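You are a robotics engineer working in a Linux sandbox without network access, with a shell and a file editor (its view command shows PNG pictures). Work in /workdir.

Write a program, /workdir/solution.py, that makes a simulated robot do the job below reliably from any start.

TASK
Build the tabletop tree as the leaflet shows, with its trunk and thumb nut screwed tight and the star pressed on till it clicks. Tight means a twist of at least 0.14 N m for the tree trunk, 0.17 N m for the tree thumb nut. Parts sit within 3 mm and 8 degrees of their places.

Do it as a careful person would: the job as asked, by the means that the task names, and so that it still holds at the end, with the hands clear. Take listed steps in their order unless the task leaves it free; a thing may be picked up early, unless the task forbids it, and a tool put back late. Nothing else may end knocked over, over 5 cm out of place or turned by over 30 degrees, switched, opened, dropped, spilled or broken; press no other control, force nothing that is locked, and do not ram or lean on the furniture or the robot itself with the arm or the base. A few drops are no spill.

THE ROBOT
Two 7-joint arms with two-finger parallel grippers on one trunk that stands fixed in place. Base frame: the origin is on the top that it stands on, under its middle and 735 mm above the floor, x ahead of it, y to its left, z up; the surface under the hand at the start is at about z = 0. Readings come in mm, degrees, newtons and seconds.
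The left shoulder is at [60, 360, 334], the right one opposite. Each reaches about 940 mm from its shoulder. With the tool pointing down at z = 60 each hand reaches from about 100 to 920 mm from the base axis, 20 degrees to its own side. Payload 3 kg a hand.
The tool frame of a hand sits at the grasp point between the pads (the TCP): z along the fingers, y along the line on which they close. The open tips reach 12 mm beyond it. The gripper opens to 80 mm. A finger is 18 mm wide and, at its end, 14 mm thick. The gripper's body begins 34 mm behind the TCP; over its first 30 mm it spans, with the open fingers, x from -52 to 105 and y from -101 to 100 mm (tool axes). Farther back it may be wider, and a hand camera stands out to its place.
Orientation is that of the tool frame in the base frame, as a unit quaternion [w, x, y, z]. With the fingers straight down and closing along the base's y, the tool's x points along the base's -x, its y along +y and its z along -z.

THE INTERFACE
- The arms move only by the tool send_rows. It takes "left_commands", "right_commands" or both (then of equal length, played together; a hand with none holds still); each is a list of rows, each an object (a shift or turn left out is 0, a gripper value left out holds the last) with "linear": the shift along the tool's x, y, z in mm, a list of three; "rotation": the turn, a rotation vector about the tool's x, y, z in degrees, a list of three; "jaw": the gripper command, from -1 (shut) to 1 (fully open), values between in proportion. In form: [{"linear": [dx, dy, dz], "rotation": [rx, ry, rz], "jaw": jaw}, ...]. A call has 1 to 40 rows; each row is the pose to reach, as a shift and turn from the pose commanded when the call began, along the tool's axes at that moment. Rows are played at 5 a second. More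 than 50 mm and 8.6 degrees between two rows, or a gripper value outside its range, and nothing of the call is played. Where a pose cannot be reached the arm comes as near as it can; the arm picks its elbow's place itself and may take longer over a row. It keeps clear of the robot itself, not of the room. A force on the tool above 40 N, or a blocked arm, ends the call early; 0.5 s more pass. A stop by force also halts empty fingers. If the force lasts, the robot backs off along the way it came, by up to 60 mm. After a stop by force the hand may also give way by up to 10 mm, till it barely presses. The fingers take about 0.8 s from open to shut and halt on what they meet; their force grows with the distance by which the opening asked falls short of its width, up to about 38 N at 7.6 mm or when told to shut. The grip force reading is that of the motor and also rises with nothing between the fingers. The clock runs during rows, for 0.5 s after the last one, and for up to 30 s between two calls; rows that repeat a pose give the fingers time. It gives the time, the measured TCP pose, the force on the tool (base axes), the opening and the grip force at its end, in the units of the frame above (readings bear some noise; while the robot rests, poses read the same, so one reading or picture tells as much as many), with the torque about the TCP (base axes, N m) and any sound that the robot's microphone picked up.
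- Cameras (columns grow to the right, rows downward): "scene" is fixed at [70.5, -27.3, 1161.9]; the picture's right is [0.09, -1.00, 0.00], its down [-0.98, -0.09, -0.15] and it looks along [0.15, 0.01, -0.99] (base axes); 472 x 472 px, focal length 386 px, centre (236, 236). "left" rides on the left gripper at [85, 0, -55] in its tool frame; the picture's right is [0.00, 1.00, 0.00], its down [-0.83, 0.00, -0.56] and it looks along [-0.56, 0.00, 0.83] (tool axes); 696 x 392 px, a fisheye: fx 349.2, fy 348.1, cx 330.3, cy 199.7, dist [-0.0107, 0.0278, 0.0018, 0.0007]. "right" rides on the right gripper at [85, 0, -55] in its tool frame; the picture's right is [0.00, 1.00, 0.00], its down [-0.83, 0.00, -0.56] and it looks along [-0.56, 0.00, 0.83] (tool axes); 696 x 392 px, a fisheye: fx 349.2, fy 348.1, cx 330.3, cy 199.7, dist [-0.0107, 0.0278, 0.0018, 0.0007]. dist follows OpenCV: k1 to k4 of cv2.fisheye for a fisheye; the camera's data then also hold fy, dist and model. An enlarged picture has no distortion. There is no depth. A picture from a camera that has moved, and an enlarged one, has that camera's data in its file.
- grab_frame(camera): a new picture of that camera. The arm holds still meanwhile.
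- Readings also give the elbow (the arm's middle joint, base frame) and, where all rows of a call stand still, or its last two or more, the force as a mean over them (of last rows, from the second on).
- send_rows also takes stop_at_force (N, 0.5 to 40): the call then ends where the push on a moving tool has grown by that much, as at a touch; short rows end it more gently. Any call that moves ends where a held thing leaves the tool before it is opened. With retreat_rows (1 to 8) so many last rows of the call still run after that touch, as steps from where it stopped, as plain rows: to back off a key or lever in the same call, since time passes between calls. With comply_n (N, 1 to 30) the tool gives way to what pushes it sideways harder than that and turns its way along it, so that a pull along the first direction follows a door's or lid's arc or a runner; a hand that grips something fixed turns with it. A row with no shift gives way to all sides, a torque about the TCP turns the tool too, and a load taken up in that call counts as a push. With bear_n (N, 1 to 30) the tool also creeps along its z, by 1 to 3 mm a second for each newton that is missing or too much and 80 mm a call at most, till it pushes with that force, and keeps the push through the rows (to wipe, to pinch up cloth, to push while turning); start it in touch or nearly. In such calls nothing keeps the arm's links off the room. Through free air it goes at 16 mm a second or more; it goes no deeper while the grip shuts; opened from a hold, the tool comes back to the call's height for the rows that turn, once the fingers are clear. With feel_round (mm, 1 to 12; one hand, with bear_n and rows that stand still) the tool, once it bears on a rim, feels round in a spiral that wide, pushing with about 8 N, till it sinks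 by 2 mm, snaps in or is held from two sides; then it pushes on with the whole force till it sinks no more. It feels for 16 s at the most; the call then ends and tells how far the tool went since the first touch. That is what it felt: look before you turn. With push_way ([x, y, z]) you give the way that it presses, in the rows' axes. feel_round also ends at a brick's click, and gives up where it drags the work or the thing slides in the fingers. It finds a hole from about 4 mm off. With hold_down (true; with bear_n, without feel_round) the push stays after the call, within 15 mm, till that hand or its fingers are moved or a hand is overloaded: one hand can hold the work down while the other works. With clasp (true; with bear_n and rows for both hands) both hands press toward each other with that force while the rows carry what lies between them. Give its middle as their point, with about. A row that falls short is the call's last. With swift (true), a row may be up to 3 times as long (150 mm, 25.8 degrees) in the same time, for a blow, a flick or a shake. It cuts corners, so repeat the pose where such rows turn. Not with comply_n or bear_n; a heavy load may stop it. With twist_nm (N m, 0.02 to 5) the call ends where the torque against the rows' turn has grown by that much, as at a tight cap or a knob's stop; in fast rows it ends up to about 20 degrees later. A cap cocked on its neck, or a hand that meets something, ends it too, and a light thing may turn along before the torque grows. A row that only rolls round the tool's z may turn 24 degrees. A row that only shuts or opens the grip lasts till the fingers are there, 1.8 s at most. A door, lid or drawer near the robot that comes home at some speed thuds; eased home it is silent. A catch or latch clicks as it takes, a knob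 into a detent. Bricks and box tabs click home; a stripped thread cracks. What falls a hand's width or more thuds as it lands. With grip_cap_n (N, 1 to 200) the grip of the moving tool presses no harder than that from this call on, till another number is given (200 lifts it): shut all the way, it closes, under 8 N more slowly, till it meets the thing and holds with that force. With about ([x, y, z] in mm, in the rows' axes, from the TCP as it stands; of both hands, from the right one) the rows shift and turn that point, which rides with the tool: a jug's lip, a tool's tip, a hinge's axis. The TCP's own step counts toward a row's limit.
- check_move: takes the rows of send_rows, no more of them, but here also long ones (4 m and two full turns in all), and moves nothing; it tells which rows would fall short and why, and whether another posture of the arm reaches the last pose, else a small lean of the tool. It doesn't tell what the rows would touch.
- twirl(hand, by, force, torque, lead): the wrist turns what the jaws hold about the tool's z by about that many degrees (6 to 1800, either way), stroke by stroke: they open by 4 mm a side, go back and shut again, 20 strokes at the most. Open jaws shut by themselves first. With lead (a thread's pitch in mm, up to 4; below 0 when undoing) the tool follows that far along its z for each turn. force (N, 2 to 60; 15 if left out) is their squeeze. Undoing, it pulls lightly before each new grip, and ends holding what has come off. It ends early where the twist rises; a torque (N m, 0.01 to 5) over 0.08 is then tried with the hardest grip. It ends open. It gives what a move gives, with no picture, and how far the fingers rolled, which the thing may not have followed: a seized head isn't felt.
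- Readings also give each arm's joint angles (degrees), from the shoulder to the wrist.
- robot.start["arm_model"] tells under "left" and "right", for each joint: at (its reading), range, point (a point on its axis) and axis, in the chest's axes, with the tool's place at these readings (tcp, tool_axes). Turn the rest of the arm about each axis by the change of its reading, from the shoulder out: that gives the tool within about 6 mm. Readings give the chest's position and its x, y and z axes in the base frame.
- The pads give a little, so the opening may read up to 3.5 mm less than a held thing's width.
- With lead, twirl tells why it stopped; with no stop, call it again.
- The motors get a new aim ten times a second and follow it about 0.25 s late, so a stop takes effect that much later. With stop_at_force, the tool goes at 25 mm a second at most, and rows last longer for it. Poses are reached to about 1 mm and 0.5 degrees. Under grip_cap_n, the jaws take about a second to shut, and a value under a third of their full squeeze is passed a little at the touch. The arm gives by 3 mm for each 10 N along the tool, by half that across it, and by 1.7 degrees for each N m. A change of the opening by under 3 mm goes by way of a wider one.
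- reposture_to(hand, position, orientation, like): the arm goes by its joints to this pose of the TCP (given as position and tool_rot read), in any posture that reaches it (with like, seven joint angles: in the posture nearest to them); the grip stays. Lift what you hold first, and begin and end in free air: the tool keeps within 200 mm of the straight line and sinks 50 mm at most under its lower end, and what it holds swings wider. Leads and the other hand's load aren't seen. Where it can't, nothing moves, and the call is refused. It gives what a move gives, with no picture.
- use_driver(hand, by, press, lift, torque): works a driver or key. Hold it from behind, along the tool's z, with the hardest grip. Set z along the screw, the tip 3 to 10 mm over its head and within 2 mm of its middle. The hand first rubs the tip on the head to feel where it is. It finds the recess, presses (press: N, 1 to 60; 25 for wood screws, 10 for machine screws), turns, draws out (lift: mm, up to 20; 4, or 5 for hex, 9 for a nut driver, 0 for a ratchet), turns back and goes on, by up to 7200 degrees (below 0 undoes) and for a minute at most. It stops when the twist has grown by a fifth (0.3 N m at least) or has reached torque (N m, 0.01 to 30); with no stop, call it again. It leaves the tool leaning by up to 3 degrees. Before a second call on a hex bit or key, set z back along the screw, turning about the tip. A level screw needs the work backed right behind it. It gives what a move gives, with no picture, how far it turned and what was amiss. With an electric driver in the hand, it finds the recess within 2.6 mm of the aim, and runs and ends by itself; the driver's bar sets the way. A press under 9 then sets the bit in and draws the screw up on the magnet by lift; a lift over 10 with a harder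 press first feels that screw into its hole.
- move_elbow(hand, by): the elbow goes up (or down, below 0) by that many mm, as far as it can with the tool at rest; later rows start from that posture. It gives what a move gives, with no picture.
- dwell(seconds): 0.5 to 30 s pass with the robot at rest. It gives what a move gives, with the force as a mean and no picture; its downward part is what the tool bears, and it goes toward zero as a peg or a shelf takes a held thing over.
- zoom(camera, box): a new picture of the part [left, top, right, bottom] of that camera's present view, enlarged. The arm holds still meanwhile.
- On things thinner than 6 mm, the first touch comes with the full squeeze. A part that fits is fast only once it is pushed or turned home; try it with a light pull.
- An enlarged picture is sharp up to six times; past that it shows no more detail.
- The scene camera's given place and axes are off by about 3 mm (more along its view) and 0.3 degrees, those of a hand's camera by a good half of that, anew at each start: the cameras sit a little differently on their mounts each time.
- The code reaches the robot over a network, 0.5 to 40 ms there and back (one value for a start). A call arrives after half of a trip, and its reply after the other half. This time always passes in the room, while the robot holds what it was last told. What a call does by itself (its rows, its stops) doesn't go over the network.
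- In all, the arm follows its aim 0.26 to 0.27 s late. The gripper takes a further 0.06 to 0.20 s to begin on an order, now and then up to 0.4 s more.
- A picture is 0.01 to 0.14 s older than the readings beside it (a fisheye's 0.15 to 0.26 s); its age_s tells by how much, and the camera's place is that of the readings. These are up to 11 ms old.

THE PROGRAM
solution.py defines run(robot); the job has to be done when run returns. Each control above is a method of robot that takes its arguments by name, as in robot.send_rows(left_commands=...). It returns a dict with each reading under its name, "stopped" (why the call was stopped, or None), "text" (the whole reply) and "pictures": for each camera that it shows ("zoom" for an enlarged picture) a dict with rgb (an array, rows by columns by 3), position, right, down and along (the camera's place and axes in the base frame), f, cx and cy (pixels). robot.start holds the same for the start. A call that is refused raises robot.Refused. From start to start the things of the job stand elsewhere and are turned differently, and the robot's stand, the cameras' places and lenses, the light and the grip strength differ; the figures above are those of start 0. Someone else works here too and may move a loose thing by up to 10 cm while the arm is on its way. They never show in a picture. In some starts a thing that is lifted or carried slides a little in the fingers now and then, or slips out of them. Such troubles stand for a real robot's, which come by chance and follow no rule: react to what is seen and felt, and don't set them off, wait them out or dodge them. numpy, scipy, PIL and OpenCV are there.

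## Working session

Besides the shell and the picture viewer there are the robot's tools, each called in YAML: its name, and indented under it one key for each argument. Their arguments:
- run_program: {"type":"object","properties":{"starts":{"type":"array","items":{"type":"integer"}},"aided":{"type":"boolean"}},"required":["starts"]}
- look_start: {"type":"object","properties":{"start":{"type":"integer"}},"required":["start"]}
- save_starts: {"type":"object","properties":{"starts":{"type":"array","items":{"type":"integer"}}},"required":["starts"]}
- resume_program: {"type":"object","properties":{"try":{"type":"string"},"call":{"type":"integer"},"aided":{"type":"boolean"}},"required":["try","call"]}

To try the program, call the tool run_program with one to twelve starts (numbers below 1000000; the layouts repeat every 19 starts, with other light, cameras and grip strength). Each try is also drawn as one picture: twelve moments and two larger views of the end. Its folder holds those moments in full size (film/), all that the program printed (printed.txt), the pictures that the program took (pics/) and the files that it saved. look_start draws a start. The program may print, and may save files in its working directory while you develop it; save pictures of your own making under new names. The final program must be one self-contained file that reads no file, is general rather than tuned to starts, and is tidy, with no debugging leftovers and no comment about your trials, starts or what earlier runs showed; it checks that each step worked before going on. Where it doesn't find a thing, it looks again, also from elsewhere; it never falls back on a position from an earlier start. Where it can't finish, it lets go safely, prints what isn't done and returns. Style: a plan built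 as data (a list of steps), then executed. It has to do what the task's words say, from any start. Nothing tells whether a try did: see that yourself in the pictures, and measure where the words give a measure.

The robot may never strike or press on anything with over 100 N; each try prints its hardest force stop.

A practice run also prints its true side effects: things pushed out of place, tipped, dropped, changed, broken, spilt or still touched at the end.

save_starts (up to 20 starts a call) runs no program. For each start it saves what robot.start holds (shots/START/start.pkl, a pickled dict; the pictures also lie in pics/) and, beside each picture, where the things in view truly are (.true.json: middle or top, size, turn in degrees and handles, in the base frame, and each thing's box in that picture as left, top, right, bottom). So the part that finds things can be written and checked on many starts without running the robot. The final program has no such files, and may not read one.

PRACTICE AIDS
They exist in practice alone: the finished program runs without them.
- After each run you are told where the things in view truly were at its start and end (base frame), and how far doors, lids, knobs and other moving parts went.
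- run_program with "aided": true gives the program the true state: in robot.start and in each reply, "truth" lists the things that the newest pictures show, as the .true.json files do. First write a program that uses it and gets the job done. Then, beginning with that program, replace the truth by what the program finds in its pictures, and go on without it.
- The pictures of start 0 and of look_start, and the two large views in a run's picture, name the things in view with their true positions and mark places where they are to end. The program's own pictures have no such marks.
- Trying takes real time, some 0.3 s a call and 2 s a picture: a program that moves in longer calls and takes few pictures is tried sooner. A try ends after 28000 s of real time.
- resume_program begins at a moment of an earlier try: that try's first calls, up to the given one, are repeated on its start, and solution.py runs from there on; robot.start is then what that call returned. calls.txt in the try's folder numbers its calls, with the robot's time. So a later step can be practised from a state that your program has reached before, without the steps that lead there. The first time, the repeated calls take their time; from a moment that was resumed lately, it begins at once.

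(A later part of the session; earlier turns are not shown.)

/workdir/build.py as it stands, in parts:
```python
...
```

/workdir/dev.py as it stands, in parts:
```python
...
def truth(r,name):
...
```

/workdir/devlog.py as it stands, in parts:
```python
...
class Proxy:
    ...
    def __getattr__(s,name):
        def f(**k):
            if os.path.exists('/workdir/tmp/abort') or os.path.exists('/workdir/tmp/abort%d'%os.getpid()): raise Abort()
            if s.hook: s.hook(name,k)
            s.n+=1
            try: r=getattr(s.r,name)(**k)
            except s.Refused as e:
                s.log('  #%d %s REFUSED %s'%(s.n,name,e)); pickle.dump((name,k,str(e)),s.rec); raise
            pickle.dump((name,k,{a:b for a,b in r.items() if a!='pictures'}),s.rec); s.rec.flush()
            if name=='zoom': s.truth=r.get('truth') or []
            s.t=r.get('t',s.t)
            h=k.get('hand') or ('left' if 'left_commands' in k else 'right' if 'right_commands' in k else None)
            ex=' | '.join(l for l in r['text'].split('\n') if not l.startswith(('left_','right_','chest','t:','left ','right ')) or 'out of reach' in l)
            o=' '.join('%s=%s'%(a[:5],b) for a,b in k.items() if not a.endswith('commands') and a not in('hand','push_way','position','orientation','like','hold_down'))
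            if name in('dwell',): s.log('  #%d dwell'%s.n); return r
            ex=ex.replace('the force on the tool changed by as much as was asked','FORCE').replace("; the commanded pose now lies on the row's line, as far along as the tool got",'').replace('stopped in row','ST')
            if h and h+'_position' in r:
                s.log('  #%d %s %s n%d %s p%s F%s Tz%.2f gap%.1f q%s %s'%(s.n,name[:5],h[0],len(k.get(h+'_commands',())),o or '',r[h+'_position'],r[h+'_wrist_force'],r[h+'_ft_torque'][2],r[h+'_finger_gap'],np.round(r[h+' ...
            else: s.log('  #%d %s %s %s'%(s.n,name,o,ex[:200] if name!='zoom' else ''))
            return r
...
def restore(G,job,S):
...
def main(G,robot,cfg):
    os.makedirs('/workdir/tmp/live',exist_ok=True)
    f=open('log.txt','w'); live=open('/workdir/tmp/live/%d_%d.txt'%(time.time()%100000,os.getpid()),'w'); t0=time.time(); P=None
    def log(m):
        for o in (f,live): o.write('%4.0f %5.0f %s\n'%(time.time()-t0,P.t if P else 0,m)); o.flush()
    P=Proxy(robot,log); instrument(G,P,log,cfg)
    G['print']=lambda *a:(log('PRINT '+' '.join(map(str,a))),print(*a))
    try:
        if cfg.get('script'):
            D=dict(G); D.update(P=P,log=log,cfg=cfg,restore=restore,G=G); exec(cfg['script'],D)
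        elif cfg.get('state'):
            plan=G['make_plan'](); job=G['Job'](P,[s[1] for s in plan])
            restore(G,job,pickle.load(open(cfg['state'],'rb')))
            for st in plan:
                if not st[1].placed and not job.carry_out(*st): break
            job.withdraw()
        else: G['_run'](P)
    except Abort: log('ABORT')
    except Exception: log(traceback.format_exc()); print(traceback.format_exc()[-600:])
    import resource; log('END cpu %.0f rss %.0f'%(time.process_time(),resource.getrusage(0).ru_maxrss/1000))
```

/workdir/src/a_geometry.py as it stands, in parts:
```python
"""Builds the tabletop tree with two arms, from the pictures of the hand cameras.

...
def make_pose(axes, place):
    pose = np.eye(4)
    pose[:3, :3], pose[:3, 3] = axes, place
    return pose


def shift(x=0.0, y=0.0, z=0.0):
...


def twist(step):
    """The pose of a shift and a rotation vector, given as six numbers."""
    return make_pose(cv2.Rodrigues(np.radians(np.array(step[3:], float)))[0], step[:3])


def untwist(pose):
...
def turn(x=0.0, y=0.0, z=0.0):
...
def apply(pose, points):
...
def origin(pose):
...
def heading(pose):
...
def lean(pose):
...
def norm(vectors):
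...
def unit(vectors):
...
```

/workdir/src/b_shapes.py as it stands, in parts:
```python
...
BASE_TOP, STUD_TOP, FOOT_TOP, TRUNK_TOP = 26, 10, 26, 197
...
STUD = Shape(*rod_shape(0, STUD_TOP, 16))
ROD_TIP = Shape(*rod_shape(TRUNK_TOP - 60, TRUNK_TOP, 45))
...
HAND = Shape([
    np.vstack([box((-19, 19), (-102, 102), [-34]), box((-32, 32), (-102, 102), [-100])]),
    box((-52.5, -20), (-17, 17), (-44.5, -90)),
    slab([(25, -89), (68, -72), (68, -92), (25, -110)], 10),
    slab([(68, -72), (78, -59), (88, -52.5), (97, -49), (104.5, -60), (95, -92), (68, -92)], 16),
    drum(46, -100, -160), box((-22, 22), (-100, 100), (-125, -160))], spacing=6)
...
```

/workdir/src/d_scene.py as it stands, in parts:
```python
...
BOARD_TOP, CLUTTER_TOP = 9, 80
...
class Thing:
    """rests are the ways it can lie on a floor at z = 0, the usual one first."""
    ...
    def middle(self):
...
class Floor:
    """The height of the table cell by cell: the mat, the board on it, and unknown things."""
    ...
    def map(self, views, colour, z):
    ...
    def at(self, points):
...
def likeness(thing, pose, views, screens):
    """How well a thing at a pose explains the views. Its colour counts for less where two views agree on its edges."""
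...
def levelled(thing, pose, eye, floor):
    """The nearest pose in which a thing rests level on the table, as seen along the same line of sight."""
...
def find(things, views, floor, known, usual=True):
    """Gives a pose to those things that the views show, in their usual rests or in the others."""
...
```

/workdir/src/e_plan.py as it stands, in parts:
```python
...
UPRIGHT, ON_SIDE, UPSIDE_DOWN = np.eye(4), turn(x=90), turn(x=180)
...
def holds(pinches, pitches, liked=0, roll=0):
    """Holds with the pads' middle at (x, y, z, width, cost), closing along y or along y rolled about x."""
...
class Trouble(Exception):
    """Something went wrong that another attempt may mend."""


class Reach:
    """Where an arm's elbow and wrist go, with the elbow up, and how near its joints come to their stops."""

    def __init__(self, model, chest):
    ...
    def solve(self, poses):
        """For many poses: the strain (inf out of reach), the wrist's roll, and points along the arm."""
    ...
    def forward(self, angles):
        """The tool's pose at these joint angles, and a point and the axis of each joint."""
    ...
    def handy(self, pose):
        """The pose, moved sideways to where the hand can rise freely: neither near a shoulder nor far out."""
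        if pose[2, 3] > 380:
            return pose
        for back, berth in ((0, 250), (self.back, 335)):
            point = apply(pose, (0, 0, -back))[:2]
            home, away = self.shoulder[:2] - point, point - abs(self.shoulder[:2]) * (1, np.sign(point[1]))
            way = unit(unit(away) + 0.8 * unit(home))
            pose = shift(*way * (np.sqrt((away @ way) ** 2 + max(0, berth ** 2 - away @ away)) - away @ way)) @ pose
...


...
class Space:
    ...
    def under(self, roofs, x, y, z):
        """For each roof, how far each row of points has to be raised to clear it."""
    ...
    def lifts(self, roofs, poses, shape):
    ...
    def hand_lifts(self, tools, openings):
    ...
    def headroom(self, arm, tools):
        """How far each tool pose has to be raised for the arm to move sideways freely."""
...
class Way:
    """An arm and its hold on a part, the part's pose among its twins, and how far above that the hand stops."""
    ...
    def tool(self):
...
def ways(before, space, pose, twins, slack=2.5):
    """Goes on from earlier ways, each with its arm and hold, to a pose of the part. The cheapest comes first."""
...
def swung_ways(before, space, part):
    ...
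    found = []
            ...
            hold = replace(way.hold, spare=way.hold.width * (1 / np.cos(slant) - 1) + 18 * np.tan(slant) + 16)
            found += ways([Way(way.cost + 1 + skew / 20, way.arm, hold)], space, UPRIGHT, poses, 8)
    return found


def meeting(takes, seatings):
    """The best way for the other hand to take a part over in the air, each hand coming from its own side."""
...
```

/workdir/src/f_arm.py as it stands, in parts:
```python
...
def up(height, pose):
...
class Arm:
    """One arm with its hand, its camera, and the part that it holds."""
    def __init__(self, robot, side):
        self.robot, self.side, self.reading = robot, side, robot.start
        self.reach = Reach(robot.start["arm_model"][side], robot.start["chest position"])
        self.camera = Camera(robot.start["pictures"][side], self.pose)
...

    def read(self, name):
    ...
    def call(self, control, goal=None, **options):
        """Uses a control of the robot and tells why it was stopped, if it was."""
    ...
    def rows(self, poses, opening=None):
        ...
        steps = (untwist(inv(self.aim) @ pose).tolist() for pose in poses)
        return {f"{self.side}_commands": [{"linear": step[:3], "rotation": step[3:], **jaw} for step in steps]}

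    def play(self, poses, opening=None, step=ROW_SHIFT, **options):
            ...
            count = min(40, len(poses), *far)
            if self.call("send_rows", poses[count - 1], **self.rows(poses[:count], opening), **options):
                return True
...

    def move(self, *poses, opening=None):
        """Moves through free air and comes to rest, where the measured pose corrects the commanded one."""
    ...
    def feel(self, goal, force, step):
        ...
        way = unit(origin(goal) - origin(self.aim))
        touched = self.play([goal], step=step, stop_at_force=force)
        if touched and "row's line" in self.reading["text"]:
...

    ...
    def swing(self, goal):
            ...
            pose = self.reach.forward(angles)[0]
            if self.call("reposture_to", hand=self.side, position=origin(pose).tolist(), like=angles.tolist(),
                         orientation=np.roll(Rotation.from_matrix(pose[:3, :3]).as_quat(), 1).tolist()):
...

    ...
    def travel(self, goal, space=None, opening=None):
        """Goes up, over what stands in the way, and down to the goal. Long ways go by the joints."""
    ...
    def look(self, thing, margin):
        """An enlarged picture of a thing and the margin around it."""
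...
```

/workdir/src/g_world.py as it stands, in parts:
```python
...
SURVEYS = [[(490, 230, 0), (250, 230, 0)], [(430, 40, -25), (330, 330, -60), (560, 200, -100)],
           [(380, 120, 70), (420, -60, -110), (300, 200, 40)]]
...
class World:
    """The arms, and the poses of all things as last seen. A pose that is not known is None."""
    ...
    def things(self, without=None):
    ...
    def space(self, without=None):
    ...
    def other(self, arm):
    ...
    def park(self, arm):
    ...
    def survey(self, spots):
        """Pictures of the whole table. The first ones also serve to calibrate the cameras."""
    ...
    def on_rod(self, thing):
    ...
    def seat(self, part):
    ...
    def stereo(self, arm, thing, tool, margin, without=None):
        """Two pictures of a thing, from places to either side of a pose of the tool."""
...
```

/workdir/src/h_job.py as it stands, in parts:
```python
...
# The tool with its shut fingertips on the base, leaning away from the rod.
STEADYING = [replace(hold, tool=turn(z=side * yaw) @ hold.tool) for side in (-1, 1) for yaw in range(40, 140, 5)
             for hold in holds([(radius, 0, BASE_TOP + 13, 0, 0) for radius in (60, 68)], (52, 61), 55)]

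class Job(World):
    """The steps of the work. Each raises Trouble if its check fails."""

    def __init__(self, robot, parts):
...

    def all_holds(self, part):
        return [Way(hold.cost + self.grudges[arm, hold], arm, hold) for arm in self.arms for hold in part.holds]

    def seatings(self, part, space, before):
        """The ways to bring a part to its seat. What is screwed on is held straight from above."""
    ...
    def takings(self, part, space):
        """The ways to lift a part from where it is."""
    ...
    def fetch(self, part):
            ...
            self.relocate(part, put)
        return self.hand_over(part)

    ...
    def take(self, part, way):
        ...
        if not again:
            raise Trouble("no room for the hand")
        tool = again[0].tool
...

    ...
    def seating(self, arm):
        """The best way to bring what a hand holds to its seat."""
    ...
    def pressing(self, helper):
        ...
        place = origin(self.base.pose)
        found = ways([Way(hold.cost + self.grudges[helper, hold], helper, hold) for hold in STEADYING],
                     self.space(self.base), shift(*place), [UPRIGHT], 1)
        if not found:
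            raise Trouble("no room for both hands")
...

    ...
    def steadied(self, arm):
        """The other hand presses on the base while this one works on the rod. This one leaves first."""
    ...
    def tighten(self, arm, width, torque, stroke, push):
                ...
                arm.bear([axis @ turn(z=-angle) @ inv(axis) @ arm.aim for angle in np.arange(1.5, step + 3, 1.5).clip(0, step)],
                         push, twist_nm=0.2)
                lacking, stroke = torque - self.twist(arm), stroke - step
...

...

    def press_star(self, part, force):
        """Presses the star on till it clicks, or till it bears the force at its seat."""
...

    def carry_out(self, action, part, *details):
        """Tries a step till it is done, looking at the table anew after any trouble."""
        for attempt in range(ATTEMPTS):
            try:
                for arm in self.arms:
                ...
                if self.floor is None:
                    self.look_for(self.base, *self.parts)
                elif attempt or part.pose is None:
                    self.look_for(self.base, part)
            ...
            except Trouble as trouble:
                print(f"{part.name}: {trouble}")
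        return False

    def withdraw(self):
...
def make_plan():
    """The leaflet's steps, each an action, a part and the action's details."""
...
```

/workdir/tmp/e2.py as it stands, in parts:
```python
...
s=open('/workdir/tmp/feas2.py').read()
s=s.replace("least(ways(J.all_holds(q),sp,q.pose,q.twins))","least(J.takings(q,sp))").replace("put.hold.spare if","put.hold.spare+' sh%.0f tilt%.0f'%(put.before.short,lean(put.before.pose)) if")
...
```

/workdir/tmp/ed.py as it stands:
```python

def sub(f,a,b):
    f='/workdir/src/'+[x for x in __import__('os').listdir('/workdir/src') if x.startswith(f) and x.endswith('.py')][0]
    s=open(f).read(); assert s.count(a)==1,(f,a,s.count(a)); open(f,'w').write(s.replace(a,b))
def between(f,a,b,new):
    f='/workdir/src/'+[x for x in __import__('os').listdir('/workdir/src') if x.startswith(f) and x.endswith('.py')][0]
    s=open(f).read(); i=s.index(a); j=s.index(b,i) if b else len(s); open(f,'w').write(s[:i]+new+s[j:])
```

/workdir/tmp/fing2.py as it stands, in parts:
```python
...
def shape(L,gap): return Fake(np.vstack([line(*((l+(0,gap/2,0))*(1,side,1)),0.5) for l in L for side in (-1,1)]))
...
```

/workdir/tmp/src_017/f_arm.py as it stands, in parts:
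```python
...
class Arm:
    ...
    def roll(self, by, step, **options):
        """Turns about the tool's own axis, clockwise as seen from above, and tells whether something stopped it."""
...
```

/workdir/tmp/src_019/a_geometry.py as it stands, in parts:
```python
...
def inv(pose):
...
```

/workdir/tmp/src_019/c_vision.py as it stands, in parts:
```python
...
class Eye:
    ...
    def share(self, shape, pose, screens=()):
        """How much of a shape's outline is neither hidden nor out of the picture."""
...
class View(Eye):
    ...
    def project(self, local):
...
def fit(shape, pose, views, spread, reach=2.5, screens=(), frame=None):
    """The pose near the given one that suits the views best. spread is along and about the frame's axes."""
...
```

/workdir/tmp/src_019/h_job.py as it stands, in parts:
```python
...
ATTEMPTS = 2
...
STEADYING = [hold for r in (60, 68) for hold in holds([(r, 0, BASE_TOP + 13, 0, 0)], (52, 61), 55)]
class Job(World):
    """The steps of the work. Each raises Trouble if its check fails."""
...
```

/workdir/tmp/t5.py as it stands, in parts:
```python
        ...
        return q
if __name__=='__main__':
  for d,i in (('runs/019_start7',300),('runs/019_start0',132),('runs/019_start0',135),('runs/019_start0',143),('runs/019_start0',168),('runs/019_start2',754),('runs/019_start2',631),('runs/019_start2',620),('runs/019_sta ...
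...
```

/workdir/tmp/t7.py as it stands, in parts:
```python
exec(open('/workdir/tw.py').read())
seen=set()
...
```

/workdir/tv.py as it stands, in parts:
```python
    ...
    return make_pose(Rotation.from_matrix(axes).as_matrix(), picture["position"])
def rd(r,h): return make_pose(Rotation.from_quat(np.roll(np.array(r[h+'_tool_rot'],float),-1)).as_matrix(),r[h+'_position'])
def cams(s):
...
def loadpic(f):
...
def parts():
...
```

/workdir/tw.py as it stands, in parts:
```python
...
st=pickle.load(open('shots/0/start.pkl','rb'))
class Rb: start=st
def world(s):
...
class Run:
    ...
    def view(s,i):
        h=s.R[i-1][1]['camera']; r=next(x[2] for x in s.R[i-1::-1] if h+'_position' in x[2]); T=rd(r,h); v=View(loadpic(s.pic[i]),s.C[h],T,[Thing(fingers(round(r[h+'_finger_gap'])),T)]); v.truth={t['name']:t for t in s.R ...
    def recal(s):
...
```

```bash
cd /workdir; cat > tmp/e22.py <<'E'
exec(open('/workdir/tmp/ed.py').read())
between('h','            turns = max(0, arm.pose[2, 3] - way.tool[2, 3])','            yield way','''            height, stopped = max(0, arm.pose[2, 3] - way.tool[2, 3]), False
            while height > -1 and not stopped:
                turns = min(2, height / THREAD_PITCH + 1.2)
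                stopped = arm.call("twirl", hand=arm.side, by=float(360 * turns), force=20, lead=THREAD_PITCH)
                arm.part, part.pose, height = None, self.seat(part), height - turns * THREAD_PITCH
                arm.move(up(max(0, height), way.tool))
''')
E
python3 tmp/e22.py
cat > tmp/mock.py <<'E'
"""dry run with a kinematic robot and no vision: catches python errors, limits, wall and self contact"""
exec(open('/workdir/tw.py').read())
def follow(R,q,pose,n=3):
    for _ in range(n):
        T,p,a=R.forward(q); J=np.hstack([np.cross(np.radians(a),origin(T)-p)/4,a]).T
        e=np.r_[(origin(pose)-origin(T))/4,untwist(pose@inv(T))[3:]]
        if norm(e)<0.05: break
        d=J.T@np.linalg.solve(J@J.T+1e-3*np.eye(6),e); q=q+d/max(1,abs(d).max()/15)
    return q
RANGE=np.array(st['arm_model']['left']['range'])
def who():
    f=sys._getframe(); N=[]
    while f: N.append(f.f_code.co_name); f=f.f_back
    return '<'.join(n for n in N if n not in('who','note','check','send_rows','call','play','move','<module>','reposture_to','carry_out','__enter__','__exit__'))
class Mock:
    class Refused(Exception): pass
    def __init__(s):
        s.start=st; s.r={k:v for k,v in st.items() if k!='pictures'}; s.P={}; s.t=0; s.calls=0; s.J=None; s.q={h:np.array(st[h+'_joint angles']) for h in('left','right')}; s.worst={}; s.body={}; s.swings=0
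    def note(s,key,v,extra=''):
        if v<s.worst.get(key,(1e9,))[0]: s.worst[key]=(round(float(v)),who()+' '+s.part+extra)
    def check(s,h,q):
        a=s.J.arms[h=='right']; T,p,ax=a.reach.forward(q); s.q[h]=q
        m=np.minimum(q-RANGE[:,0],RANGE[:,1]-q); s.note('limit',m.min(),' j%d'%(m.argmin()+1))
        if h=='left': s.note('wall',s.wall-max(p[3,1]+55*abs(ax[3,1])+62,p[4,1]+60))
        s.body[h]=np.vstack([np.linspace(p[0],p[3],5),np.linspace(p[3],p[4],6),np.linspace(p[6]-107*T[:3,2],origin(T)-34*T[:3,2],5)])
        if len(s.body)==2 and 'hand_over' not in who(): s.note('arms',norm(s.body['left'][:,None]-s.body['right']).min())
        return T
    def out(s,h,P,stopped=None):
        s.calls+=1; s.t+=0.6; s.P[h]=P; r=dict(s.r); r[h+'_position']=origin(P).tolist(); r[h+'_tool_rot']=np.roll(Rotation.from_matrix(P[:3,:3]).as_quat(),1).tolist()
        r[h+'_joint angles']=s.q[h].tolist(); r[h+'_wrist_force']=[0,0,8*('press_star' in who())]; r[h+'_ft_torque']=[0,0,0.3]
        r['stopped']=stopped; r['text']='heard: snap'; s.r=r; return r
    def pose(s,h): return s.P.get(h,s.J.arms[h=='right'].pose)
    def send_rows(s,**k):
        h='left' if 'left_commands' in k else 'right'; R=k[h+'_commands']; P0=s.pose(h); assert 0<len(R)<=40; prev=P0; s.t+=0.2*len(R); a=s.J.arms[h=='right']
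        for P in [P0@twist(r['linear']+r['rotation']) for r in R]:
            d=untwist(inv(prev)@P); assert norm(d[:3])<50 and norm(d[3:])<8.6,d; prev=P
            T=s.check(h,follow(a.reach,s.q[h],P)); s.note('-miss',-norm(origin(T)-origin(P)))
        if 'jaw' in R[-1]:
            g=(R[-1]['jaw']+1)*40; f=sys._getframe(3); s.r[h+'_finger_gap']=f.f_locals['width'] if f.f_code.co_name=='grip' else g
        stop='x' if 'twist_nm' in k or (k.get('stop_at_force') and s.r[h+'_finger_gap']==0) else None
        return s.out(h,prev,stop)
    def reposture_to(s,hand,position,orientation,like):
        s.t+=3; s.swings+=1; a=s.J.arms[hand=='right']; T=np.array([s.check(hand,q) for q in np.linspace(s.q[hand],like,12)]); p=T[:,:3,3]
        s.note('-sink',p[:,2].min()-min(p[0,2],p[-1,2])); s.note('-bow',-norm(np.cross(p-p[0],unit(p[-1]-p[0]))).max())
        sp=s.J.space(); s.note('-air',-sp.headroom(a,T).max()); s.note('-hit',-sp.hand_lifts(T,[s.r[hand+'_finger_gap']]*12)[2].max().clip(0))
        return s.out(hand,make_pose(Rotation.from_quat(np.roll(orientation,-1)).as_matrix(),position))
    def twirl(s,hand,by,**k): s.r[hand+'_finger_gap']+=8; s.t+=by/16; return s.out(hand,s.pose(hand))
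    def dwell(s,seconds): s.t+=0.5; return dict(s.r,stopped=None)
Arm.look=lambda *a:None
World.sight=lambda s,arm,part,tool:s.stereo(arm,part,tool,12)
World.sight_tip=lambda s,arm,tool:s.stereo(arm,Thing(ROD_TIP if s.on_rod(s.parts[0]) else STUD,s.seat(s.parts[0])),tool,14,s.parts[0])
World.sight_held=lambda *a:None
BAD=set(map(int,os.environ.get('BAD','').split()))
def fr(s,part,*a):
    i=s.parts.index(part); part.pose=s.seat(part)
    if i in s.bad: s.bad.remove(i); part.pose=up(max(3,part.rim-27)*(i%2),part.pose@turn(z=20))
    return True
World.find_on_rod=fr
def lf(s,*a):
    print('   look_for')
    for p,pose in zip(s.parts,s.first):
        if p.pose is None and p not in [a.part for a in s.arms]: p.pose=pose
World.look_for=lf
Arm.zoom=lambda *a:None
if __name__=='__main__':
  for n in sys.argv[1:]:
    W=world(int(n)); plan=make_plan(); M=Mock(); J=M.J=Job(M,[p[1] for p in plan]); J.floor,J.fixtures,J.base=W.floor,W.fixtures,W.base; M.wall=J.base.pose[1,3]+695; J.bad=set(BAD)
    for a,b in zip(J.parts,W.parts): a.pose=b.pose
    if n=='17': p=J.parts[11]; p.pose=shift(139,63,0)@turn(z=-78)@p.rests[1]
    J.first=[p.pose for p in J.parts]
    t0=time.time(); print('layout',n); M.part='survey'
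    for sv in SURVEYS: J.survey(sv)
    for step in plan:
        M.part=step[1].name
        if not J.carry_out(*step): print('FAILED',step[1].name); step[1].placed=True; step[1].pose=J.seat(step[1])
    J.withdraw(); print('  sim %.0f'%M.t,'calls',M.calls,'swings',M.swings,'cpu %.0f'%(time.time()-t0))
    LIM={'limit':8,'wall':15,'arms':175,'-miss':-2,'-sink':-35,'-bow':-170,'-air':-15,'-hit':-1}
    print('  ',{k:v[0] for k,v in M.worst.items()})
    for k,v in M.worst.items():
        if v[0]<LIM[k]: print('    ',k,v,flush=True)
E
(python3 tmp/mock.py 0 > tmp/m0.txt 2>&1 &); python3 tmp/mock.py 17 > tmp/m1.txt 2>&1; sleep 20; cat tmp/m0.txt tmp/m1.txt
```

```text
layout 0
  sim 1114 calls 473 swings 121 cpu 218
   {'limit': 6, '-sink': 0, '-bow': -121, '-air': -5, '-hit': 0, 'wall': 50, 'arms': 159, '-miss': 0}
     limit (6, 'feel<lower<slide<thread long dark bough j4')
     arms (159, 'glide<travel<stereo<<lambda><take<relocate<fetch<bring<thread shortest pale bough')
layout 17
  sim 1139 calls 482 swings 125 cpu 219
   {'limit': 6, '-sink': -4, '-bow': -105, '-air': -4, '-hit': -785, 'wall': 97, 'arms': 148, '-miss': 0}
     limit (6, 'glide<travel<stereo<<lambda><bring<press_star star j4')
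     -hit (-785, 'swing<travel<hand_over<fetch<bring<thread shortest dark bough')
     arms (148, 'feel<spun_down<screw_nut thumb nut')
```

```bash
cd /workdir; cat > tmp/e23.py <<'E'
exec(open('/workdir/tmp/ed.py').read())
sub('e','''            return pose
        for back, berth in''','''            return pose
        pose = shift(max(0, 200 - pose[0, 3])) @ pose
        for back, berth in''')
sub('e','neither near a shoulder nor far out','neither near the robot nor far out')
E
python3 tmp/e23.py; cat > tmp/t8.py <<'E'
__name__='x'
exec(open('/workdir/tmp/mock.py').read())
for n in (0,17,3,1,11,8,2,5):
  for ip in (0,13):
   for side in (0,1):
    W=world(n); plan=make_plan(); M=Mock(); J=M.J=Job(M,[p[1] for p in plan]); J.floor,J.fixtures,J.base=W.floor,W.fixtures,W.base; M.wall=J.base.pose[1,3]+695; M.part=''
    for a,b in zip(J.parts,W.parts): a.pose=b.pose
    part=J.parts[ip]; part.pose=None
    for p in J.parts[:ip]: p.pose=J.seat(p)
    arm=J.arms[side]; J.park(J.other(arm)); arm.part,arm.hold=part,part.holds[0]; M.r[arm.side+'_finger_gap']=arm.hold.width; arm.reading=M.r
    way=J.seating(arm)
    with J.steadied(arm):
        arm.travel(up(part.rim+60,way.tool),J.space()); arm.move(way.tool)
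        D=norm(M.body[arm.side][:,None]-M.body[J.other(arm).side]); i=np.unravel_index(D.argmin(),D.shape); h=J.other(arm); o=origin(h.pose)-origin(J.base.pose)
        print(n,ip,arm.side,'d %.0f'%D.min(),int(i[0]),int(i[1]),'az %.0f'%np.degrees(np.arctan2(o[1],o[0])),M.q[h.side].round().astype(int),end=' ')
    print({k:v[0] for k,v in M.worst.items() if k in('arms','limit','wall','-hit')})
E
python3 tmp/t8.py
```

```text
0 0 left d 195 11 7 az -60 [  0  29   1 137  55  68  13] {'limit': 31, '-hit': 0, 'wall': 49, 'arms': 195}
0 0 right d 220 15 15 az 50 [ 38  43   1 109  74  65  31] {'limit': 15, 'wall': 55, '-hit': 0, 'arms': 220}
0 13 left d 131 10 7 az 135 [ 48  28  17 142 -69  72  -8] {'limit': 24, '-hit': 0, 'wall': 49, 'arms': 131}
0 13 right d 224 15 15 az 50 [ 37  43   1 109  74  65  31] {'limit': 15, 'wall': 54, '-hit': 0, 'arms': 224}
17 0 left d 152 10 7 az 135 [ 64  31   5 134 -61  70 -14] {'limit': 31, '-hit': 0, 'wall': 98, 'arms': 152}
17 0 right d 218 15 10 az 65 [ 35  35   0 126  89  59  22] {'limit': 20, 'wall': 104, '-hit': 0, 'arms': 218}
17 13 left d 148 10 7 az 135 [ 61  31   7 134 -62  71 -13] {'limit': 30, '-hit': 0, 'wall': 97, 'arms': 148}
17 13 right d 222 15 10 az 50 [ 33  40   1 115  71  66  27] {'limit': 20, 'wall': 104, '-hit': 0, 'arms': 222}
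3 0 left d 144 9 7 az 125 [ 63  35  -1 125 -55  71 -19] {'limit': 31, '-hit': 0, 'wall': 99, 'arms': 144}
3 0 right d 189 10 8 az -120 [ 70  65   3  66 -43  98 -34] {'limit': 27, 'wall': 103, '-hit': 0, 'arms': 189}
3 13 left d 155 9 7 az 130 [ 64  34  -1 128 -59  69 -18] {'limit': 31, '-hit': 0, 'wall': 99, 'arms': 155}
3 13 right d 224 15 15 az 50 [ 30  45   1 106  67  69  31] {'limit': 27, 'wall': 105, '-hit': 0, 'arms': 224}
1 0 left d 158 10 8 az 135 [ 67  35   5 126 -58  73 -17] {'limit': 31, '-hit': 0, 'wall': 146, 'arms': 158}
1 0 right d 219 15 10 az 50 [ 29  38   1 120  68  67  24] {'limit': 26, 'wall': 155, '-hit': 0, 'arms': 219}
1 13 left d 155 10 7 az 135 [ 64  35   8 126 -59  74 -16] {'limit': 31, '-hit': 0, 'wall': 146, 'arms': 155}
1 13 right d 220 15 10 az 50 [ 28  38   1 120  68  67  24] {'limit': 26, 'wall': 154, '-hit': 0, 'arms': 220}
11 0 left d 170 10 8 az 135 [ 66  36   1 123 -60  70 -21] {'limit': 31, '-hit': 0, 'wall': 149, 'arms': 170}
11 0 right d 220 15 15 az 55 [ 26  40   1 115  69  67  27] {'limit': 31, 'wall': 156, '-hit': 0, 'arms': 220}
11 13 left d 173 10 8 az 135 [ 67  36   0 123 -60  70 -21] {'limit': 31, '-hit': 0, 'wall': 148, 'arms': 173}
11 13 right d 183 10 8 az -130 [ 69  51   3  94 -51  84 -29] {'limit': 31, 'wall': 149, '-hit': 0, 'arms': 183}
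8 0 left d 215 14 9 az -55 [ 18  37   1 120  64  69  23] {'limit': 31, '-hit': 0, 'wall': 197, 'arms': 215}
8 0 right d 177 10 8 az -135 [ 67  43   3 110 -57  76 -25] {'limit': 31, 'wall': 201, '-hit': 0, 'arms': 177}
8 13 left d 178 10 8 az 135 [ 68  41   1 114 -57  74 -24] {'limit': 31, '-hit': 0, 'wall': 197, 'arms': 178}
8 13 right d 181 10 8 az -135 [ 68  43   2 110 -56  76 -25] {'limit': 31, 'wall': 196, '-hit': 0, 'arms': 181}
2 0 left d 182 10 8 az 135 [ 68  46   3 103 -56  79 -27] {'limit': 31, '-hit': 0, 'wall': 247, 'arms': 182}
2 0 right d 216 15 10 az 70 [ 15  32   1 132  77  63  18] {'limit': 31, 'wall': 257, '-hit': 0, 'arms': 216}
2 13 left d 185 10 8 az 135 [ 69  46   3 103 -55  78 -27] {'limit': 31, '-hit': 0, 'wall': 247, 'arms': 185}
2 13 right d 175 10 8 az -135 [ 67  38   0 119 -59  72 -22] {'limit': 31, 'wall': 245, '-hit': 0, 'arms': 175}
5 0 left d 218 15 10 az -55 [ 27  35   1 125  72  65  22] {'limit': 28, '-hit': 0, 'wall': 251, 'arms': 218}
5 0 right d 208 14 9 az 50 [ 18  34   1 127  60  69  19] {'limit': 31, 'wall': 257, '-hit': 0, 'arms': 207}
5 13 left d 218 15 9 az -50 [ 26  37   1 122  67  67  23] {'limit': 28, '-hit': 0, 'wall': 250, 'arms': 217}
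5 13 right d 159 10 7 az -135 [ 66  37   7 122 -58  75 -18] {'limit': 31, 'wall': 246, '-hit': 0, 'arms': 159}
```

```bash
cd /workdir; cat > tmp/e24.py <<'E'
exec(open('/workdir/tmp/ed.py').read())
between('h','STEADYING = ','\n\nclass Job','''STEADYING = {side: [replace(hold, tool=turn(z=side * yaw) @ hold.tool) for yaw in range(35, 95, 5)
                    for hold in holds([(radius, 0, BASE_TOP + 13, 0, 0) for radius in (60, 68)], (52, 61), 55)]
             for side in (-1, 1)}
''')
sub('h','''        found = ways([Way(hold.cost + self.grudges[helper, hold], helper, hold) for hold in STEADYING],
                     self.space(self.base), shift(*place), [UPRIGHT], 1)
''','''        found = ways(self.first_ways([helper], STEADYING[helper.reach.side]), self.space(self.base), shift(*place), [UPRIGHT], 1)
''')
sub('h','''    def all_holds(self, part):
        return [Way(hold.cost + self.grudges[arm, hold], arm, hold) for arm in self.arms for hold in part.holds]
''','''    def first_ways(self, arms, grips):
        """Each hold with each arm, disliked the more the oftener it has failed."""
        return [Way(hold.cost + self.grudges[arm, hold], arm, hold) for arm in arms for hold in grips]

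    def all_holds(self, part):
        return self.first_ways(self.arms, part.holds)
''')
E
python3 tmp/e24.py; python3 tmp/t8.py | cut -c1-110 | grep left; grep -v '  #' runs/019_start17/log.txt | tail -12 | cut -c1-420
```

```text
0 0 left d 195 11 7 az -60 [  0  29   1 137  55  68  13] {'limit': 31, '-hit': 0, 'wall': 49, 'arms': 195}
0 13 left d 184 11 7 az -50 [  2  32   1 131  47  71  15] {'limit': 31, '-hit': 0, 'wall': 49, 'arms': 184}
17 0 left d 205 14 9 az -60 [  7  30   1 136  62  66  14] {'limit': 31, '-hit': 0, 'wall': 98, 'arms': 205}
17 13 left d 196 13 8 az -50 [  8  33   1 130  53  70  16] {'limit': 31, '-hit': 0, 'wall': 97, 'arms': 196}
3 0 left d 206 14 9 az -60 [  6  34   1 128  59  69  18] {'limit': 31, '-hit': 0, 'wall': 99, 'arms': 206}
3 13 left d 197 13 8 az -50 [  7  37   1 121  50  74  20] {'limit': 31, '-hit': 0, 'wall': 99, 'arms': 197}
1 0 left d 205 13 8 az -50 [ 15  34   1 128  58  69  18] {'limit': 31, '-hit': 0, 'wall': 146, 'arms': 205}
1 13 left d 206 13 8 az -50 [ 15  34   1 128  58  69  18] {'limit': 31, '-hit': 0, 'wall': 146, 'arms': 205}
11 0 left d 209 14 9 az -55 [ 13  36   1 123  59  70  21] {'limit': 31, '-hit': 0, 'wall': 149, 'arms': 209}
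11 13 left d 207 15 9 az -50 [ 13  38   1 119  55  72  22] {'limit': 31, '-hit': 0, 'wall': 148, 'arms': 206}
8 0 left d 215 14 9 az -55 [ 18  37   1 120  64  69  23] {'limit': 31, '-hit': 0, 'wall': 197, 'arms': 215}
8 13 left d 213 15 9 az -50 [ 18  39   1 116  59  71  24] {'limit': 31, '-hit': 0, 'wall': 197, 'arms': 212}
2 0 left d 220 15 15 az -55 [ 24  39   1 117  68  68  26] {'limit': 31, '-hit': 0, 'wall': 247, 'arms': 220}
2 13 left d 219 15 9 az -50 [ 23  41   1 113  63  70  27] {'limit': 31, '-hit': 0, 'wall': 247, 'arms': 219}
5 0 left d 218 15 10 az -55 [ 27  35   1 125  72  65  22] {'limit': 28, '-hit': 0, 'wall': 251, 'arms': 218}
5 13 left d 218 15 9 az -50 [ 26  37   1 122  67  67  23] {'limit': 28, '-hit': 0, 'wall': 250, 'arms': 217}
 169    70 sight_held [cpu 0.3] change [-1.1  0.1 -0.3 -0.   0.1  0. ] err [-0.3  0.6  0.2] yaw -24.1 tilt 0.1/0 agr [0.76, 0.75]
 204    93 enter [cpu 3.6] right c0.0 hold[  1.3   0.1 183.2   0.    0.1  -0. ] w6 at[ 370.2 -109.5   34.7] short0 peck [ 0.5 -1.4  0. ]
 285   139 sight_tip [cpu 2.0] base [ 369.6 -108.8   25.1] y0.0 no truth agr [0.31, 0.25] trunk err [ 0.6 -0.8  0.6] yaw 87.0 tilt 0.0/0
 558   260 twist [cpu 0.0] 0.221
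 561   262 carry_out [cpu 38.7] True
 561   262 STEP 1 shortest dark bough (after call 98)
 572   262 improve [cpu 7.9] shortest dark bough: take None / put None
 572   262 HANDOVER
 577   262 hand_over TROUBLE no way to take it
 577   262 PRINT shortest dark bough: no way to take it
 577   262 carry_out [cpu 16.7] False
 597   287 END cpu 60 rss 324
```

```bash
cd /workdir; ls runs/019_start17/*.pkl; cat > tmp/t9.py <<'E'
exec(open('/workdir/tw.py').read())
import devlog
S=pickle.load(open('runs/019_start17/state1.pkl','rb'))
plan=make_plan(); J=Job(Rb(),[p[1] for p in plan]); devlog.restore(globals(),J,S)
for (pose,pl) in S['parts']: print(None if pose is None else (origin(pose).round(),round(lean(pose)),round(heading(pose))),end=' ')
print()
pose=S['parts'][1][0]; J.parts[1].pose=None; part=J.parts[11]; part.pose=pose; print(part.middle, untwist(pose))
sp=J.space(part); T=J.takings(part,sp); print(len(T),[(w.arm.side,round(w.cost,1),untwist(w.hold.tool).round()) for w in T[:5]])
Se=J.seatings(part,sp,J.all_holds(part)); print(len(Se))
H=J.floor.heights; img=cv2.resize((H*3).astype(np.uint8),None,fx=3,fy=3,interpolation=cv2.INTER_NEAREST)[::-1,::-1].copy()
c=((part.middle[:2]-Floor.CORNER)/4*3); cv2.circle(img,(int(img.shape[1]-c[1]),int(img.shape[0]-c[0])),5,128,-1); cv2.imwrite('tmp/m.png',img)
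E
python3 tmp/t9.py
```

```text
runs/019_start17/rec.pkl
runs/019_start17/state0.pkl
runs/019_start17/state1.pkl
(array([ 370., -109.,   38.]), 0, 0) (array([150.,  68.,   5.]), 87, -77) (array([490.,  20.,   9.]), 0, 0) (array([323., 254.,   9.]), 0, 179) (array([ 410., -375.,    9.]), 0, 90) (array([ 162., -100.,    9.]), 0, 0) (array([567., 174.,   9.]), 0, 162) (array([ 345., -341.,    9.]), 0, 102) (array([414.,  73.,   9.]), 0, 0) (array([319., 164.,   9.]), 0, 112) (array([ 230., -419.,    9.]), 0, 59) (array([210.,  65.,   9.]), 0, 0) (array([ 492., -393.,    9.]), 0, 77) (array([ 295., -266.,    9.]), 0, 0) (array([ 220., -290.,   17.]), 0, -90) 
[137.1  65.    5.9] [149.8  67.7   5.1  69.  -60.3 -57.9]
0 []
24
```

View /workdir/tmp/m.png

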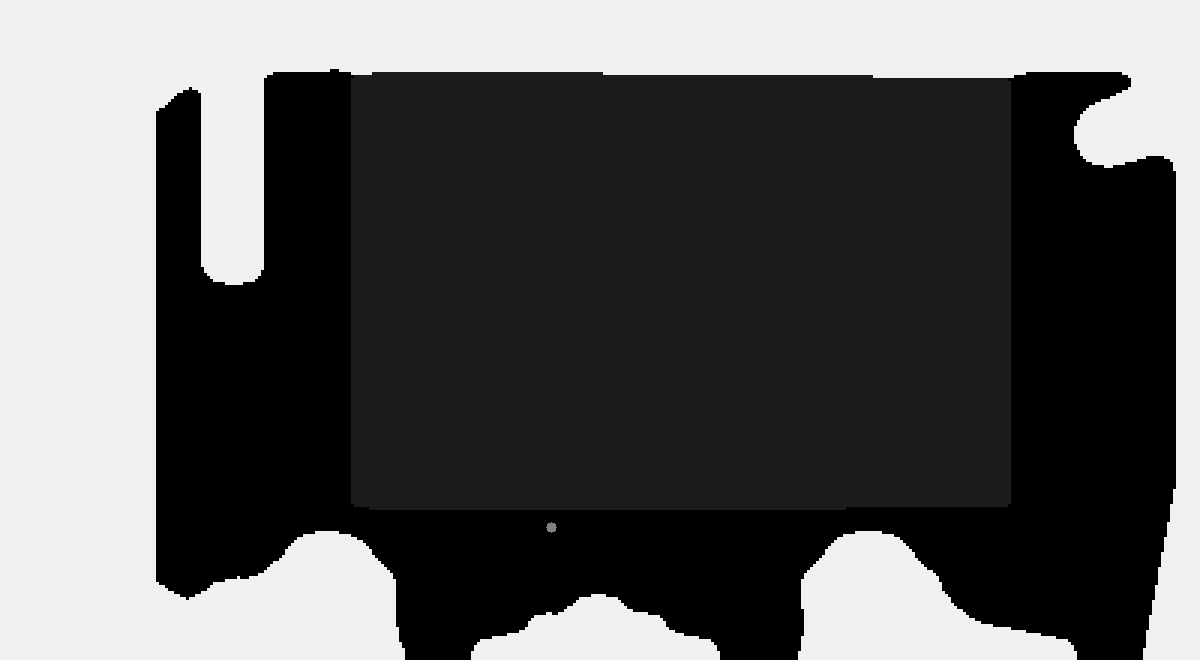

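```bash
cd /workdir; sed -i 's/space, UPRIGHT, poses, 8)/space, UPRIGHT, poses, 10.5)/' src/e_plan.py; cat >> tmp/t9.py <<'E'
for w in T[:8]: print(w.arm.side,round(w.cost,1),'short %.1f'%w.short,untwist(w.pose@inv(part.pose@(np.eye(4) if (inv(part.pose)@w.pose)[0,0]>0 else turn(z=180))))[3:].round(),w.tool[:3,2].round(2),origin(w.tool).round())
m=meeting(T[:40],Se); print(m and (m.cost,m.arm.side,m.before.short,m.before.cost))
E
python3 tmp/t9.py | tail -11 | cut -c1-200
```

```text
(array([ 370., -109.,   38.]), 0, 0) (array([150.,  68.,   5.]), 87, -77) (array([490.,  20.,   9.]), 0, 0) (array([323., 254.,   9.]), 0, 179) (array([ 410., -375.,    9.]), 0, 90) (array([ 162., -10
[137.1  65.    5.9] [149.8  67.7   5.1  69.  -60.3 -57.9]
0 []
24
None
```

```bash
cd /workdir; cat > tmp/t10.py <<'E'
exec(open('/workdir/tmp/t9.py').read().split('sp=J.space')[0].replace('print(','(').replace(",end=' '",""))
for lev in (0,1):
  if lev: part.pose=shift(139,63,0)@turn(z=-78)@part.rests[1]
  sp=J.space(part); print('lev',lev,part.middle)
  for arm in J.arms:
    for h in part.holds:
        for tw in part.twins:
            T=part.pose@tw@h.tool
            if T[2,2]<-0.45:
                s=[arm.reach.solve(up(z,T)[None])[0][0] for z in (0,80,200)]
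                if np.isfinite(s).all():
                    print(arm.side,origin(T).round(),T[:3,2].round(2),np.round(s,1),'hand %.1f'%sp.lifts(sp.hand[:1],T[None],HAND)[0,0],'all %.1f'%sp.hand_lifts(T[None],[h.opening])[0,0],'arm %.0f'%sp.under(sp.arm,*arm.reach.solve(T[None])[2].transpose(2,0,1))[0,0])
E
python3 tmp/t10.py | cut -c1-150 | awk 'NR<14 || (/lev/){print; if(/lev/)c=0; next} {if(seen&&c++<12)print} /lev 1/{seen=1}' | head -40
```

```text
lev 0 [137.1  65.    5.9]
left [140.  52.  14.] [-0.1  0.2 -1. ] [0.9 0.9 0.8] hand 34.4 all 34.4 arm -115
left [135.  77.  12.] [-0.1  0.2 -1. ] [1.1 1.5 0.9] hand 36.5 all 36.5 arm -122
left [135.  78.  12.] [-0.1  0.2 -1. ] [0.7 1.7 0.8] hand 24.6 all 24.6 arm -126
left [135.  77.  12.] [-0.1  0.4 -0.9] [0.1 0.1 0.1] hand 41.8 all 41.8 arm -102
left [140.  52.  14.] [-0.1  0.2 -1. ] [0.1 0.5 0.1] hand 32.1 all 32.1 arm -128
left [140.  52.  14.] [-0.1  0.4 -0.9] [0.1 0.1 0.1] hand 39.7 all 39.7 arm -104
right [140.  52.  14.] [-0.1  0.2 -1. ] [0.5 0.  0. ] hand 34.4 all 34.4 arm -87
right [140.  53.  14.] [-0.  -0.1 -1. ] [0. 0. 0.] hand 27.5 all 27.5 arm -107
right [140.  54.  14.] [ 0.  -0.3 -0.9] [0. 0. 0.] hand -20.3 all 12.6 arm -115
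right [135.  77.  12.] [-0.1  0.2 -1. ] [0.4 0.  0. ] hand 36.5 all 36.5 arm 737
right [135.  78.  12.] [-0.  -0.1 -1. ] [0. 0. 0.] hand -25.0 all 12.9 arm -105
right [134.  79.  12.] [ 0.  -0.3 -0.9] [0.2 0.2 0.2] hand -18.2 all 14.7 arm -118
lev 1 [139.  63.   7.]
```

```bash
cd /workdir; python3 - <<'E'
import json,glob
for f in glob.glob('shots/17/**/*scene*.true.json',recursive=True)[:1]:
    T=json.load(open(f)); T=T if isinstance(T,list) else T.get('things',T)
    for t in T:
        if 'shortest' in t['name'] or 'board' in t['name'] or 'mat' in t['name']: print({k:v for k,v in t.items() if k!='box'})
E
python3 tmp/t10.py | sed -n '/lev 1/,$p' | cut -c1-150 | head -30;  cat > tmp/t11.py <<'E'
exec(open('/workdir/tw.py').read())
R=Run('runs/019_start17',1); pose=R.S['parts'][1][0]; sh=make_plan()[11][1].shape; ims=[]
for i in R.pic:
    v=R.view(i)
    if v.share(sh,pose)>0.7 and len(ims)<2:
        c=v.project(apply(inv(v.pose),apply(pose,sh.middle)[None]))[0].astype(int); print(i,c,v.truth.get('shortest dark bough',{}).get('centre'))
        im=np.array(loadpic(R.pic[i])['rgb']); ims.append(cv2.resize(im[max(0,c[1]-130):c[1]+130,max(0,c[0]-130):c[0]+130],(520,520)))
cv2.imwrite('tmp/m.png',np.hstack(ims)[...,::-1])
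E
python3 tmp/t11.py
```

```text
{'name': 'shortest dark bough', 'centre': [139.0, 63.0, 10.0], 'size': [85.0, 14.0, 26.0], 'yaw': -78.0, 'tilt': 98, 'foot_top_z': [-3.0, 24.0]}
{'name': 'shortest pale bough', 'centre': [491.0, -393.0, 22.0], 'size': [85.0, 14.0, 26.0], 'yaw': 76.0, 'tilt': 0, 'foot_top_z': [9.0, 35.0]}
lev 1 [139.  63.   7.]
left [142.  49.  14.] [-0.1  0.3 -0.9] [0.4 0.5 0.5] hand 42.8 all 42.8 arm -120
left [136.  75.  14.] [-0.1  0.3 -0.9] [0.4 0.5 0.5] hand 42.8 all 42.8 arm -120
left [136.  75.  14.] [-0.1  0.2 -1. ] [0.2 0.7 0.2] hand 40.3 all 40.3 arm -125
left [137.  74.  14.] [-0.1  0.5 -0.9] [0.1 0.1 0.1] hand 48.5 all 48.5 arm -107
left [142.  50.  14.] [-0.1  0.2 -1. ] [0.1 0.1 0.1] hand 40.3 all 40.3 arm -125
left [142.  49.  14.] [-0.1  0.5 -0.9] [0.1 0.1 0.1] hand 48.5 all 48.5 arm -90
right [142.  49.  14.] [-0.1  0.3 -0.9] [1.  0.5 0.3] hand 42.8 all 42.8 arm 739
right [142.  50.  14.] [-0.  0. -1.] [0. 0. 0.] hand 34.1 all 34.1 arm -99
right [142.  51.  14.] [ 0.1 -0.2 -1. ] [0. 0. 0.] hand 33.0 all 33.0 arm 143
right [141.  52.  14.] [ 0.1 -0.5 -0.9] [0.5 0.5 0.5] hand -20.6 all 11.2 arm -107
right [136.  75.  14.] [-0.1  0.3 -0.9] [1.1 0.3 0. ] hand 42.8 all 42.8 arm 745
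right [136.  76.  14.] [-0.  0. -1.] [0. 0. 0.] hand -8.3 all 8.0 arm 721
right [136.  76.  14.] [ 0.1 -0.2 -1. ] [0. 0. 0.] hand -28.8 all 10.0 arm -112
12 [462 251] [139.0, 63.0, 10.0]
24 [403 250] [139.0, 63.0, 10.0]
```

View /workdir/tmp/m.png

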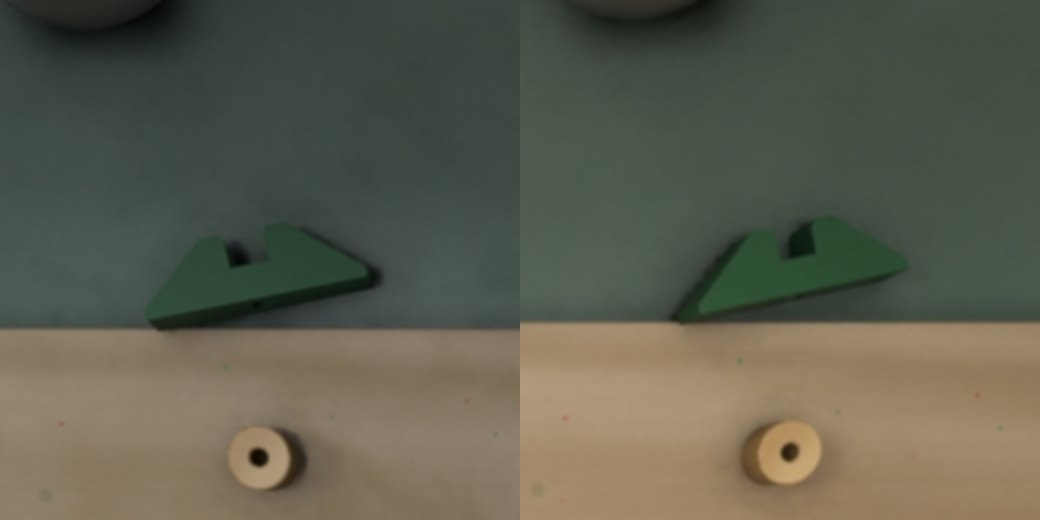

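```bash
cd /workdir; cat > tmp/e25.py <<'E'
exec(open('/workdir/tmp/ed.py').read())
between('d','def levelled(','def find(','''def levelled(thing, pose):
    """The pose, turned about the thing's middle into the nearest of its rests."""
    rest = max(thing.rests, key=lambda rest: rest[2, :3] @ pose[2, :3])
    level = turn(z=heading(pose @ inv(rest))) @ rest
    return shift(*apply(pose, thing.shape.middle) - apply(level, thing.shape.middle)) @ level


def grounded(thing, pose, view, floor):
    """The pose, moved along the line of sight till the thing rests on the table."""
    middle = apply(pose, thing.shape.middle)
    gap = apply(pose, thing.shape.corners)[:, 2].min() - floor.at(middle) % CLUTTER_TOP
    ray = middle - origin(view.pose)
    return shift(*ray * -gap / ray[2]) @ pose


def settle(thing, pose, views, floor, screens):
    """Fits a thing on the table, level unless a slant suits the views clearly better. Gives a score too."""
    level = grounded(thing, levelled(thing, pose), views[0], floor)
    level = fit(thing.shape, level, views, (4, 4, 0.3, 0.05, 0.05, 3), 3, screens)
    options = [(likeness(thing, level, views, screens), level)]
    if len(thing.rests) > 1 and (options[0][0] < 0.85 or len(views) > 1):
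        for start in (level, pose):
            slanted = fit(thing.shape, start, views, (4, 4, 4, 6, 6, 3), 4, screens)
            score = likeness(thing, slanted, views, screens) - 0.05
            options.append((score, slanted if len(views) > 1 else grounded(thing, slanted, views[0], floor)))
    return max(options, key=first)


''')
E
python3 tmp/e25.py; cat > tmp/t11.py <<'E'
exec(open('/workdir/tmp/t9.py').read().split('sp=J.space')[0].replace('print(','(').replace(",end=' '",""))
R=Run('runs/019_start17',1).recal()
for i in (12,24):
    sc,part.pose=settle(part,pose,[R.view(i)],J.floor,J.things(part)); print(sc,part.middle,lean(part.pose))
    sp=J.space(part); T=J.takings(part,sp); Se=J.seatings(part,sp,J.all_holds(part))
    for w in T[:4]: print('  ',w.arm.side,round(w.cost,1),'short %.1f'%w.short,w.tool[:3,2].round(2),origin(w.tool).round(),round(w.hold.opening))
    m=meeting(T[:40],Se); print(m and (m.cost,m.arm.side,m.before.short,m.before.cost))
E
python3 tmp/t11.py
```

```text
0.6368942980930058 [137.9  63.9  11.1] 76.18010134829619
   right 8.7 short 0.6 [ 0.1  0.1 -1. ] [141.  51.  19.] 80
   right 9.4 short 4.7 [ 0.  -0.3 -1. ] [136.  78.  22.] 50
   left 10.0 short 3.2 [-0.1  0.2 -1. ] [142.  51.  21.] 65
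   right 10.1 short 3.7 [-0.2  0.2 -0.9] [142.  51.  22.] 65
(np.float64(9.844990112139433), 'left', np.float64(4.741352081298828), np.float64(9.371645226178808))
0.7539078401613969 [138.2  62.5  11.3] 86.67694538915376
   right 8.6 short 9.4 [ 0.  -0.3 -0.9] [135.  76.  26.] 42
   right 8.9 short 7.8 [-0.1 -0.1 -1. ] [136.  76.  25.] 50
   right 9.0 short 7.6 [-0.  -0.1 -1. ] [136.  76.  25.] 42
   right 9.1 short 9.6 [-0.1 -0.3 -0.9] [136.  76.  27.] 50
(np.float64(9.060785648835708), 'left', np.float64(9.37320327758789), np.float64(8.587440762875083))
```

```bash
cd /workdir; cat > tmp/e26.py <<'E'
exec(open('/workdir/tmp/ed.py').read())
sub('e','''    """Something went wrong that another attempt may mend."""
''','''    """Something went wrong that another attempt may mend."""


class Misjudged(Trouble):
    """A close look has shown that a plan does not fit. A new plan needs no new look."""
''')
sub('h','raise Trouble("no room for the hand")','raise Misjudged("no room for the hand")')
sub('h','''        for attempt in range(ATTEMPTS):
            try:''','''        doubtful = False
        for _ in range(ATTEMPTS):
            try:''')
sub('h','elif attempt or part.pose is None:','elif doubtful or part.pose is None:')
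sub('h','''                print(f"{part.name}: {trouble}")
''','''                print(f"{part.name}: {trouble}")
                doubtful = not isinstance(trouble, Misjudged)
''')
E
python3 tmp/e26.py; (BAD="2 3 5 7 8 12 13 14" python3 tmp/mock.py 18 > tmp/m0.txt 2>&1 &); python3 tmp/mock.py 7 > tmp/m1.txt 2>&1; sleep 45; cat tmp/m0.txt tmp/m1.txt
```

```text
layout 7
  sim 1098 calls 468 swings 118 cpu 192
   {'limit': 15, '-sink': 0, '-bow': -108, '-air': -43, '-hit': 0, 'wall': 97, 'arms': 205, '-miss': 0}
     -air (-43, 'swing<travel<stereo<inspect<thread short dark bough')
```

```bash
cd /workdir; cat tmp/m0.txt; python3 build.py; rm -f tmp/abort tmp/live/*; cp -r src tmp/src_021
```

```text
layout 18
longest pale bough: no way to take hold of it on the rod
   look_for
long dark bough: no way to take hold of it on the rod
   look_for
shortest pale bough: no way to take hold of it on the rod
   look_for
thumb nut: it does not sit in its place
   look_for
star: it has not clicked into its place
   look_for
  sim 1436 calls 565 swings 160 cpu 239
   {'limit': 7, '-sink': 0, '-bow': -136, '-air': -3, '-hit': 0, 'wall': 48, 'arms': 184, '-miss': 0}
     limit (7, 'jaws<grip<take<fetch<bring<thread shortest dark bough j7')
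1936 lines
```

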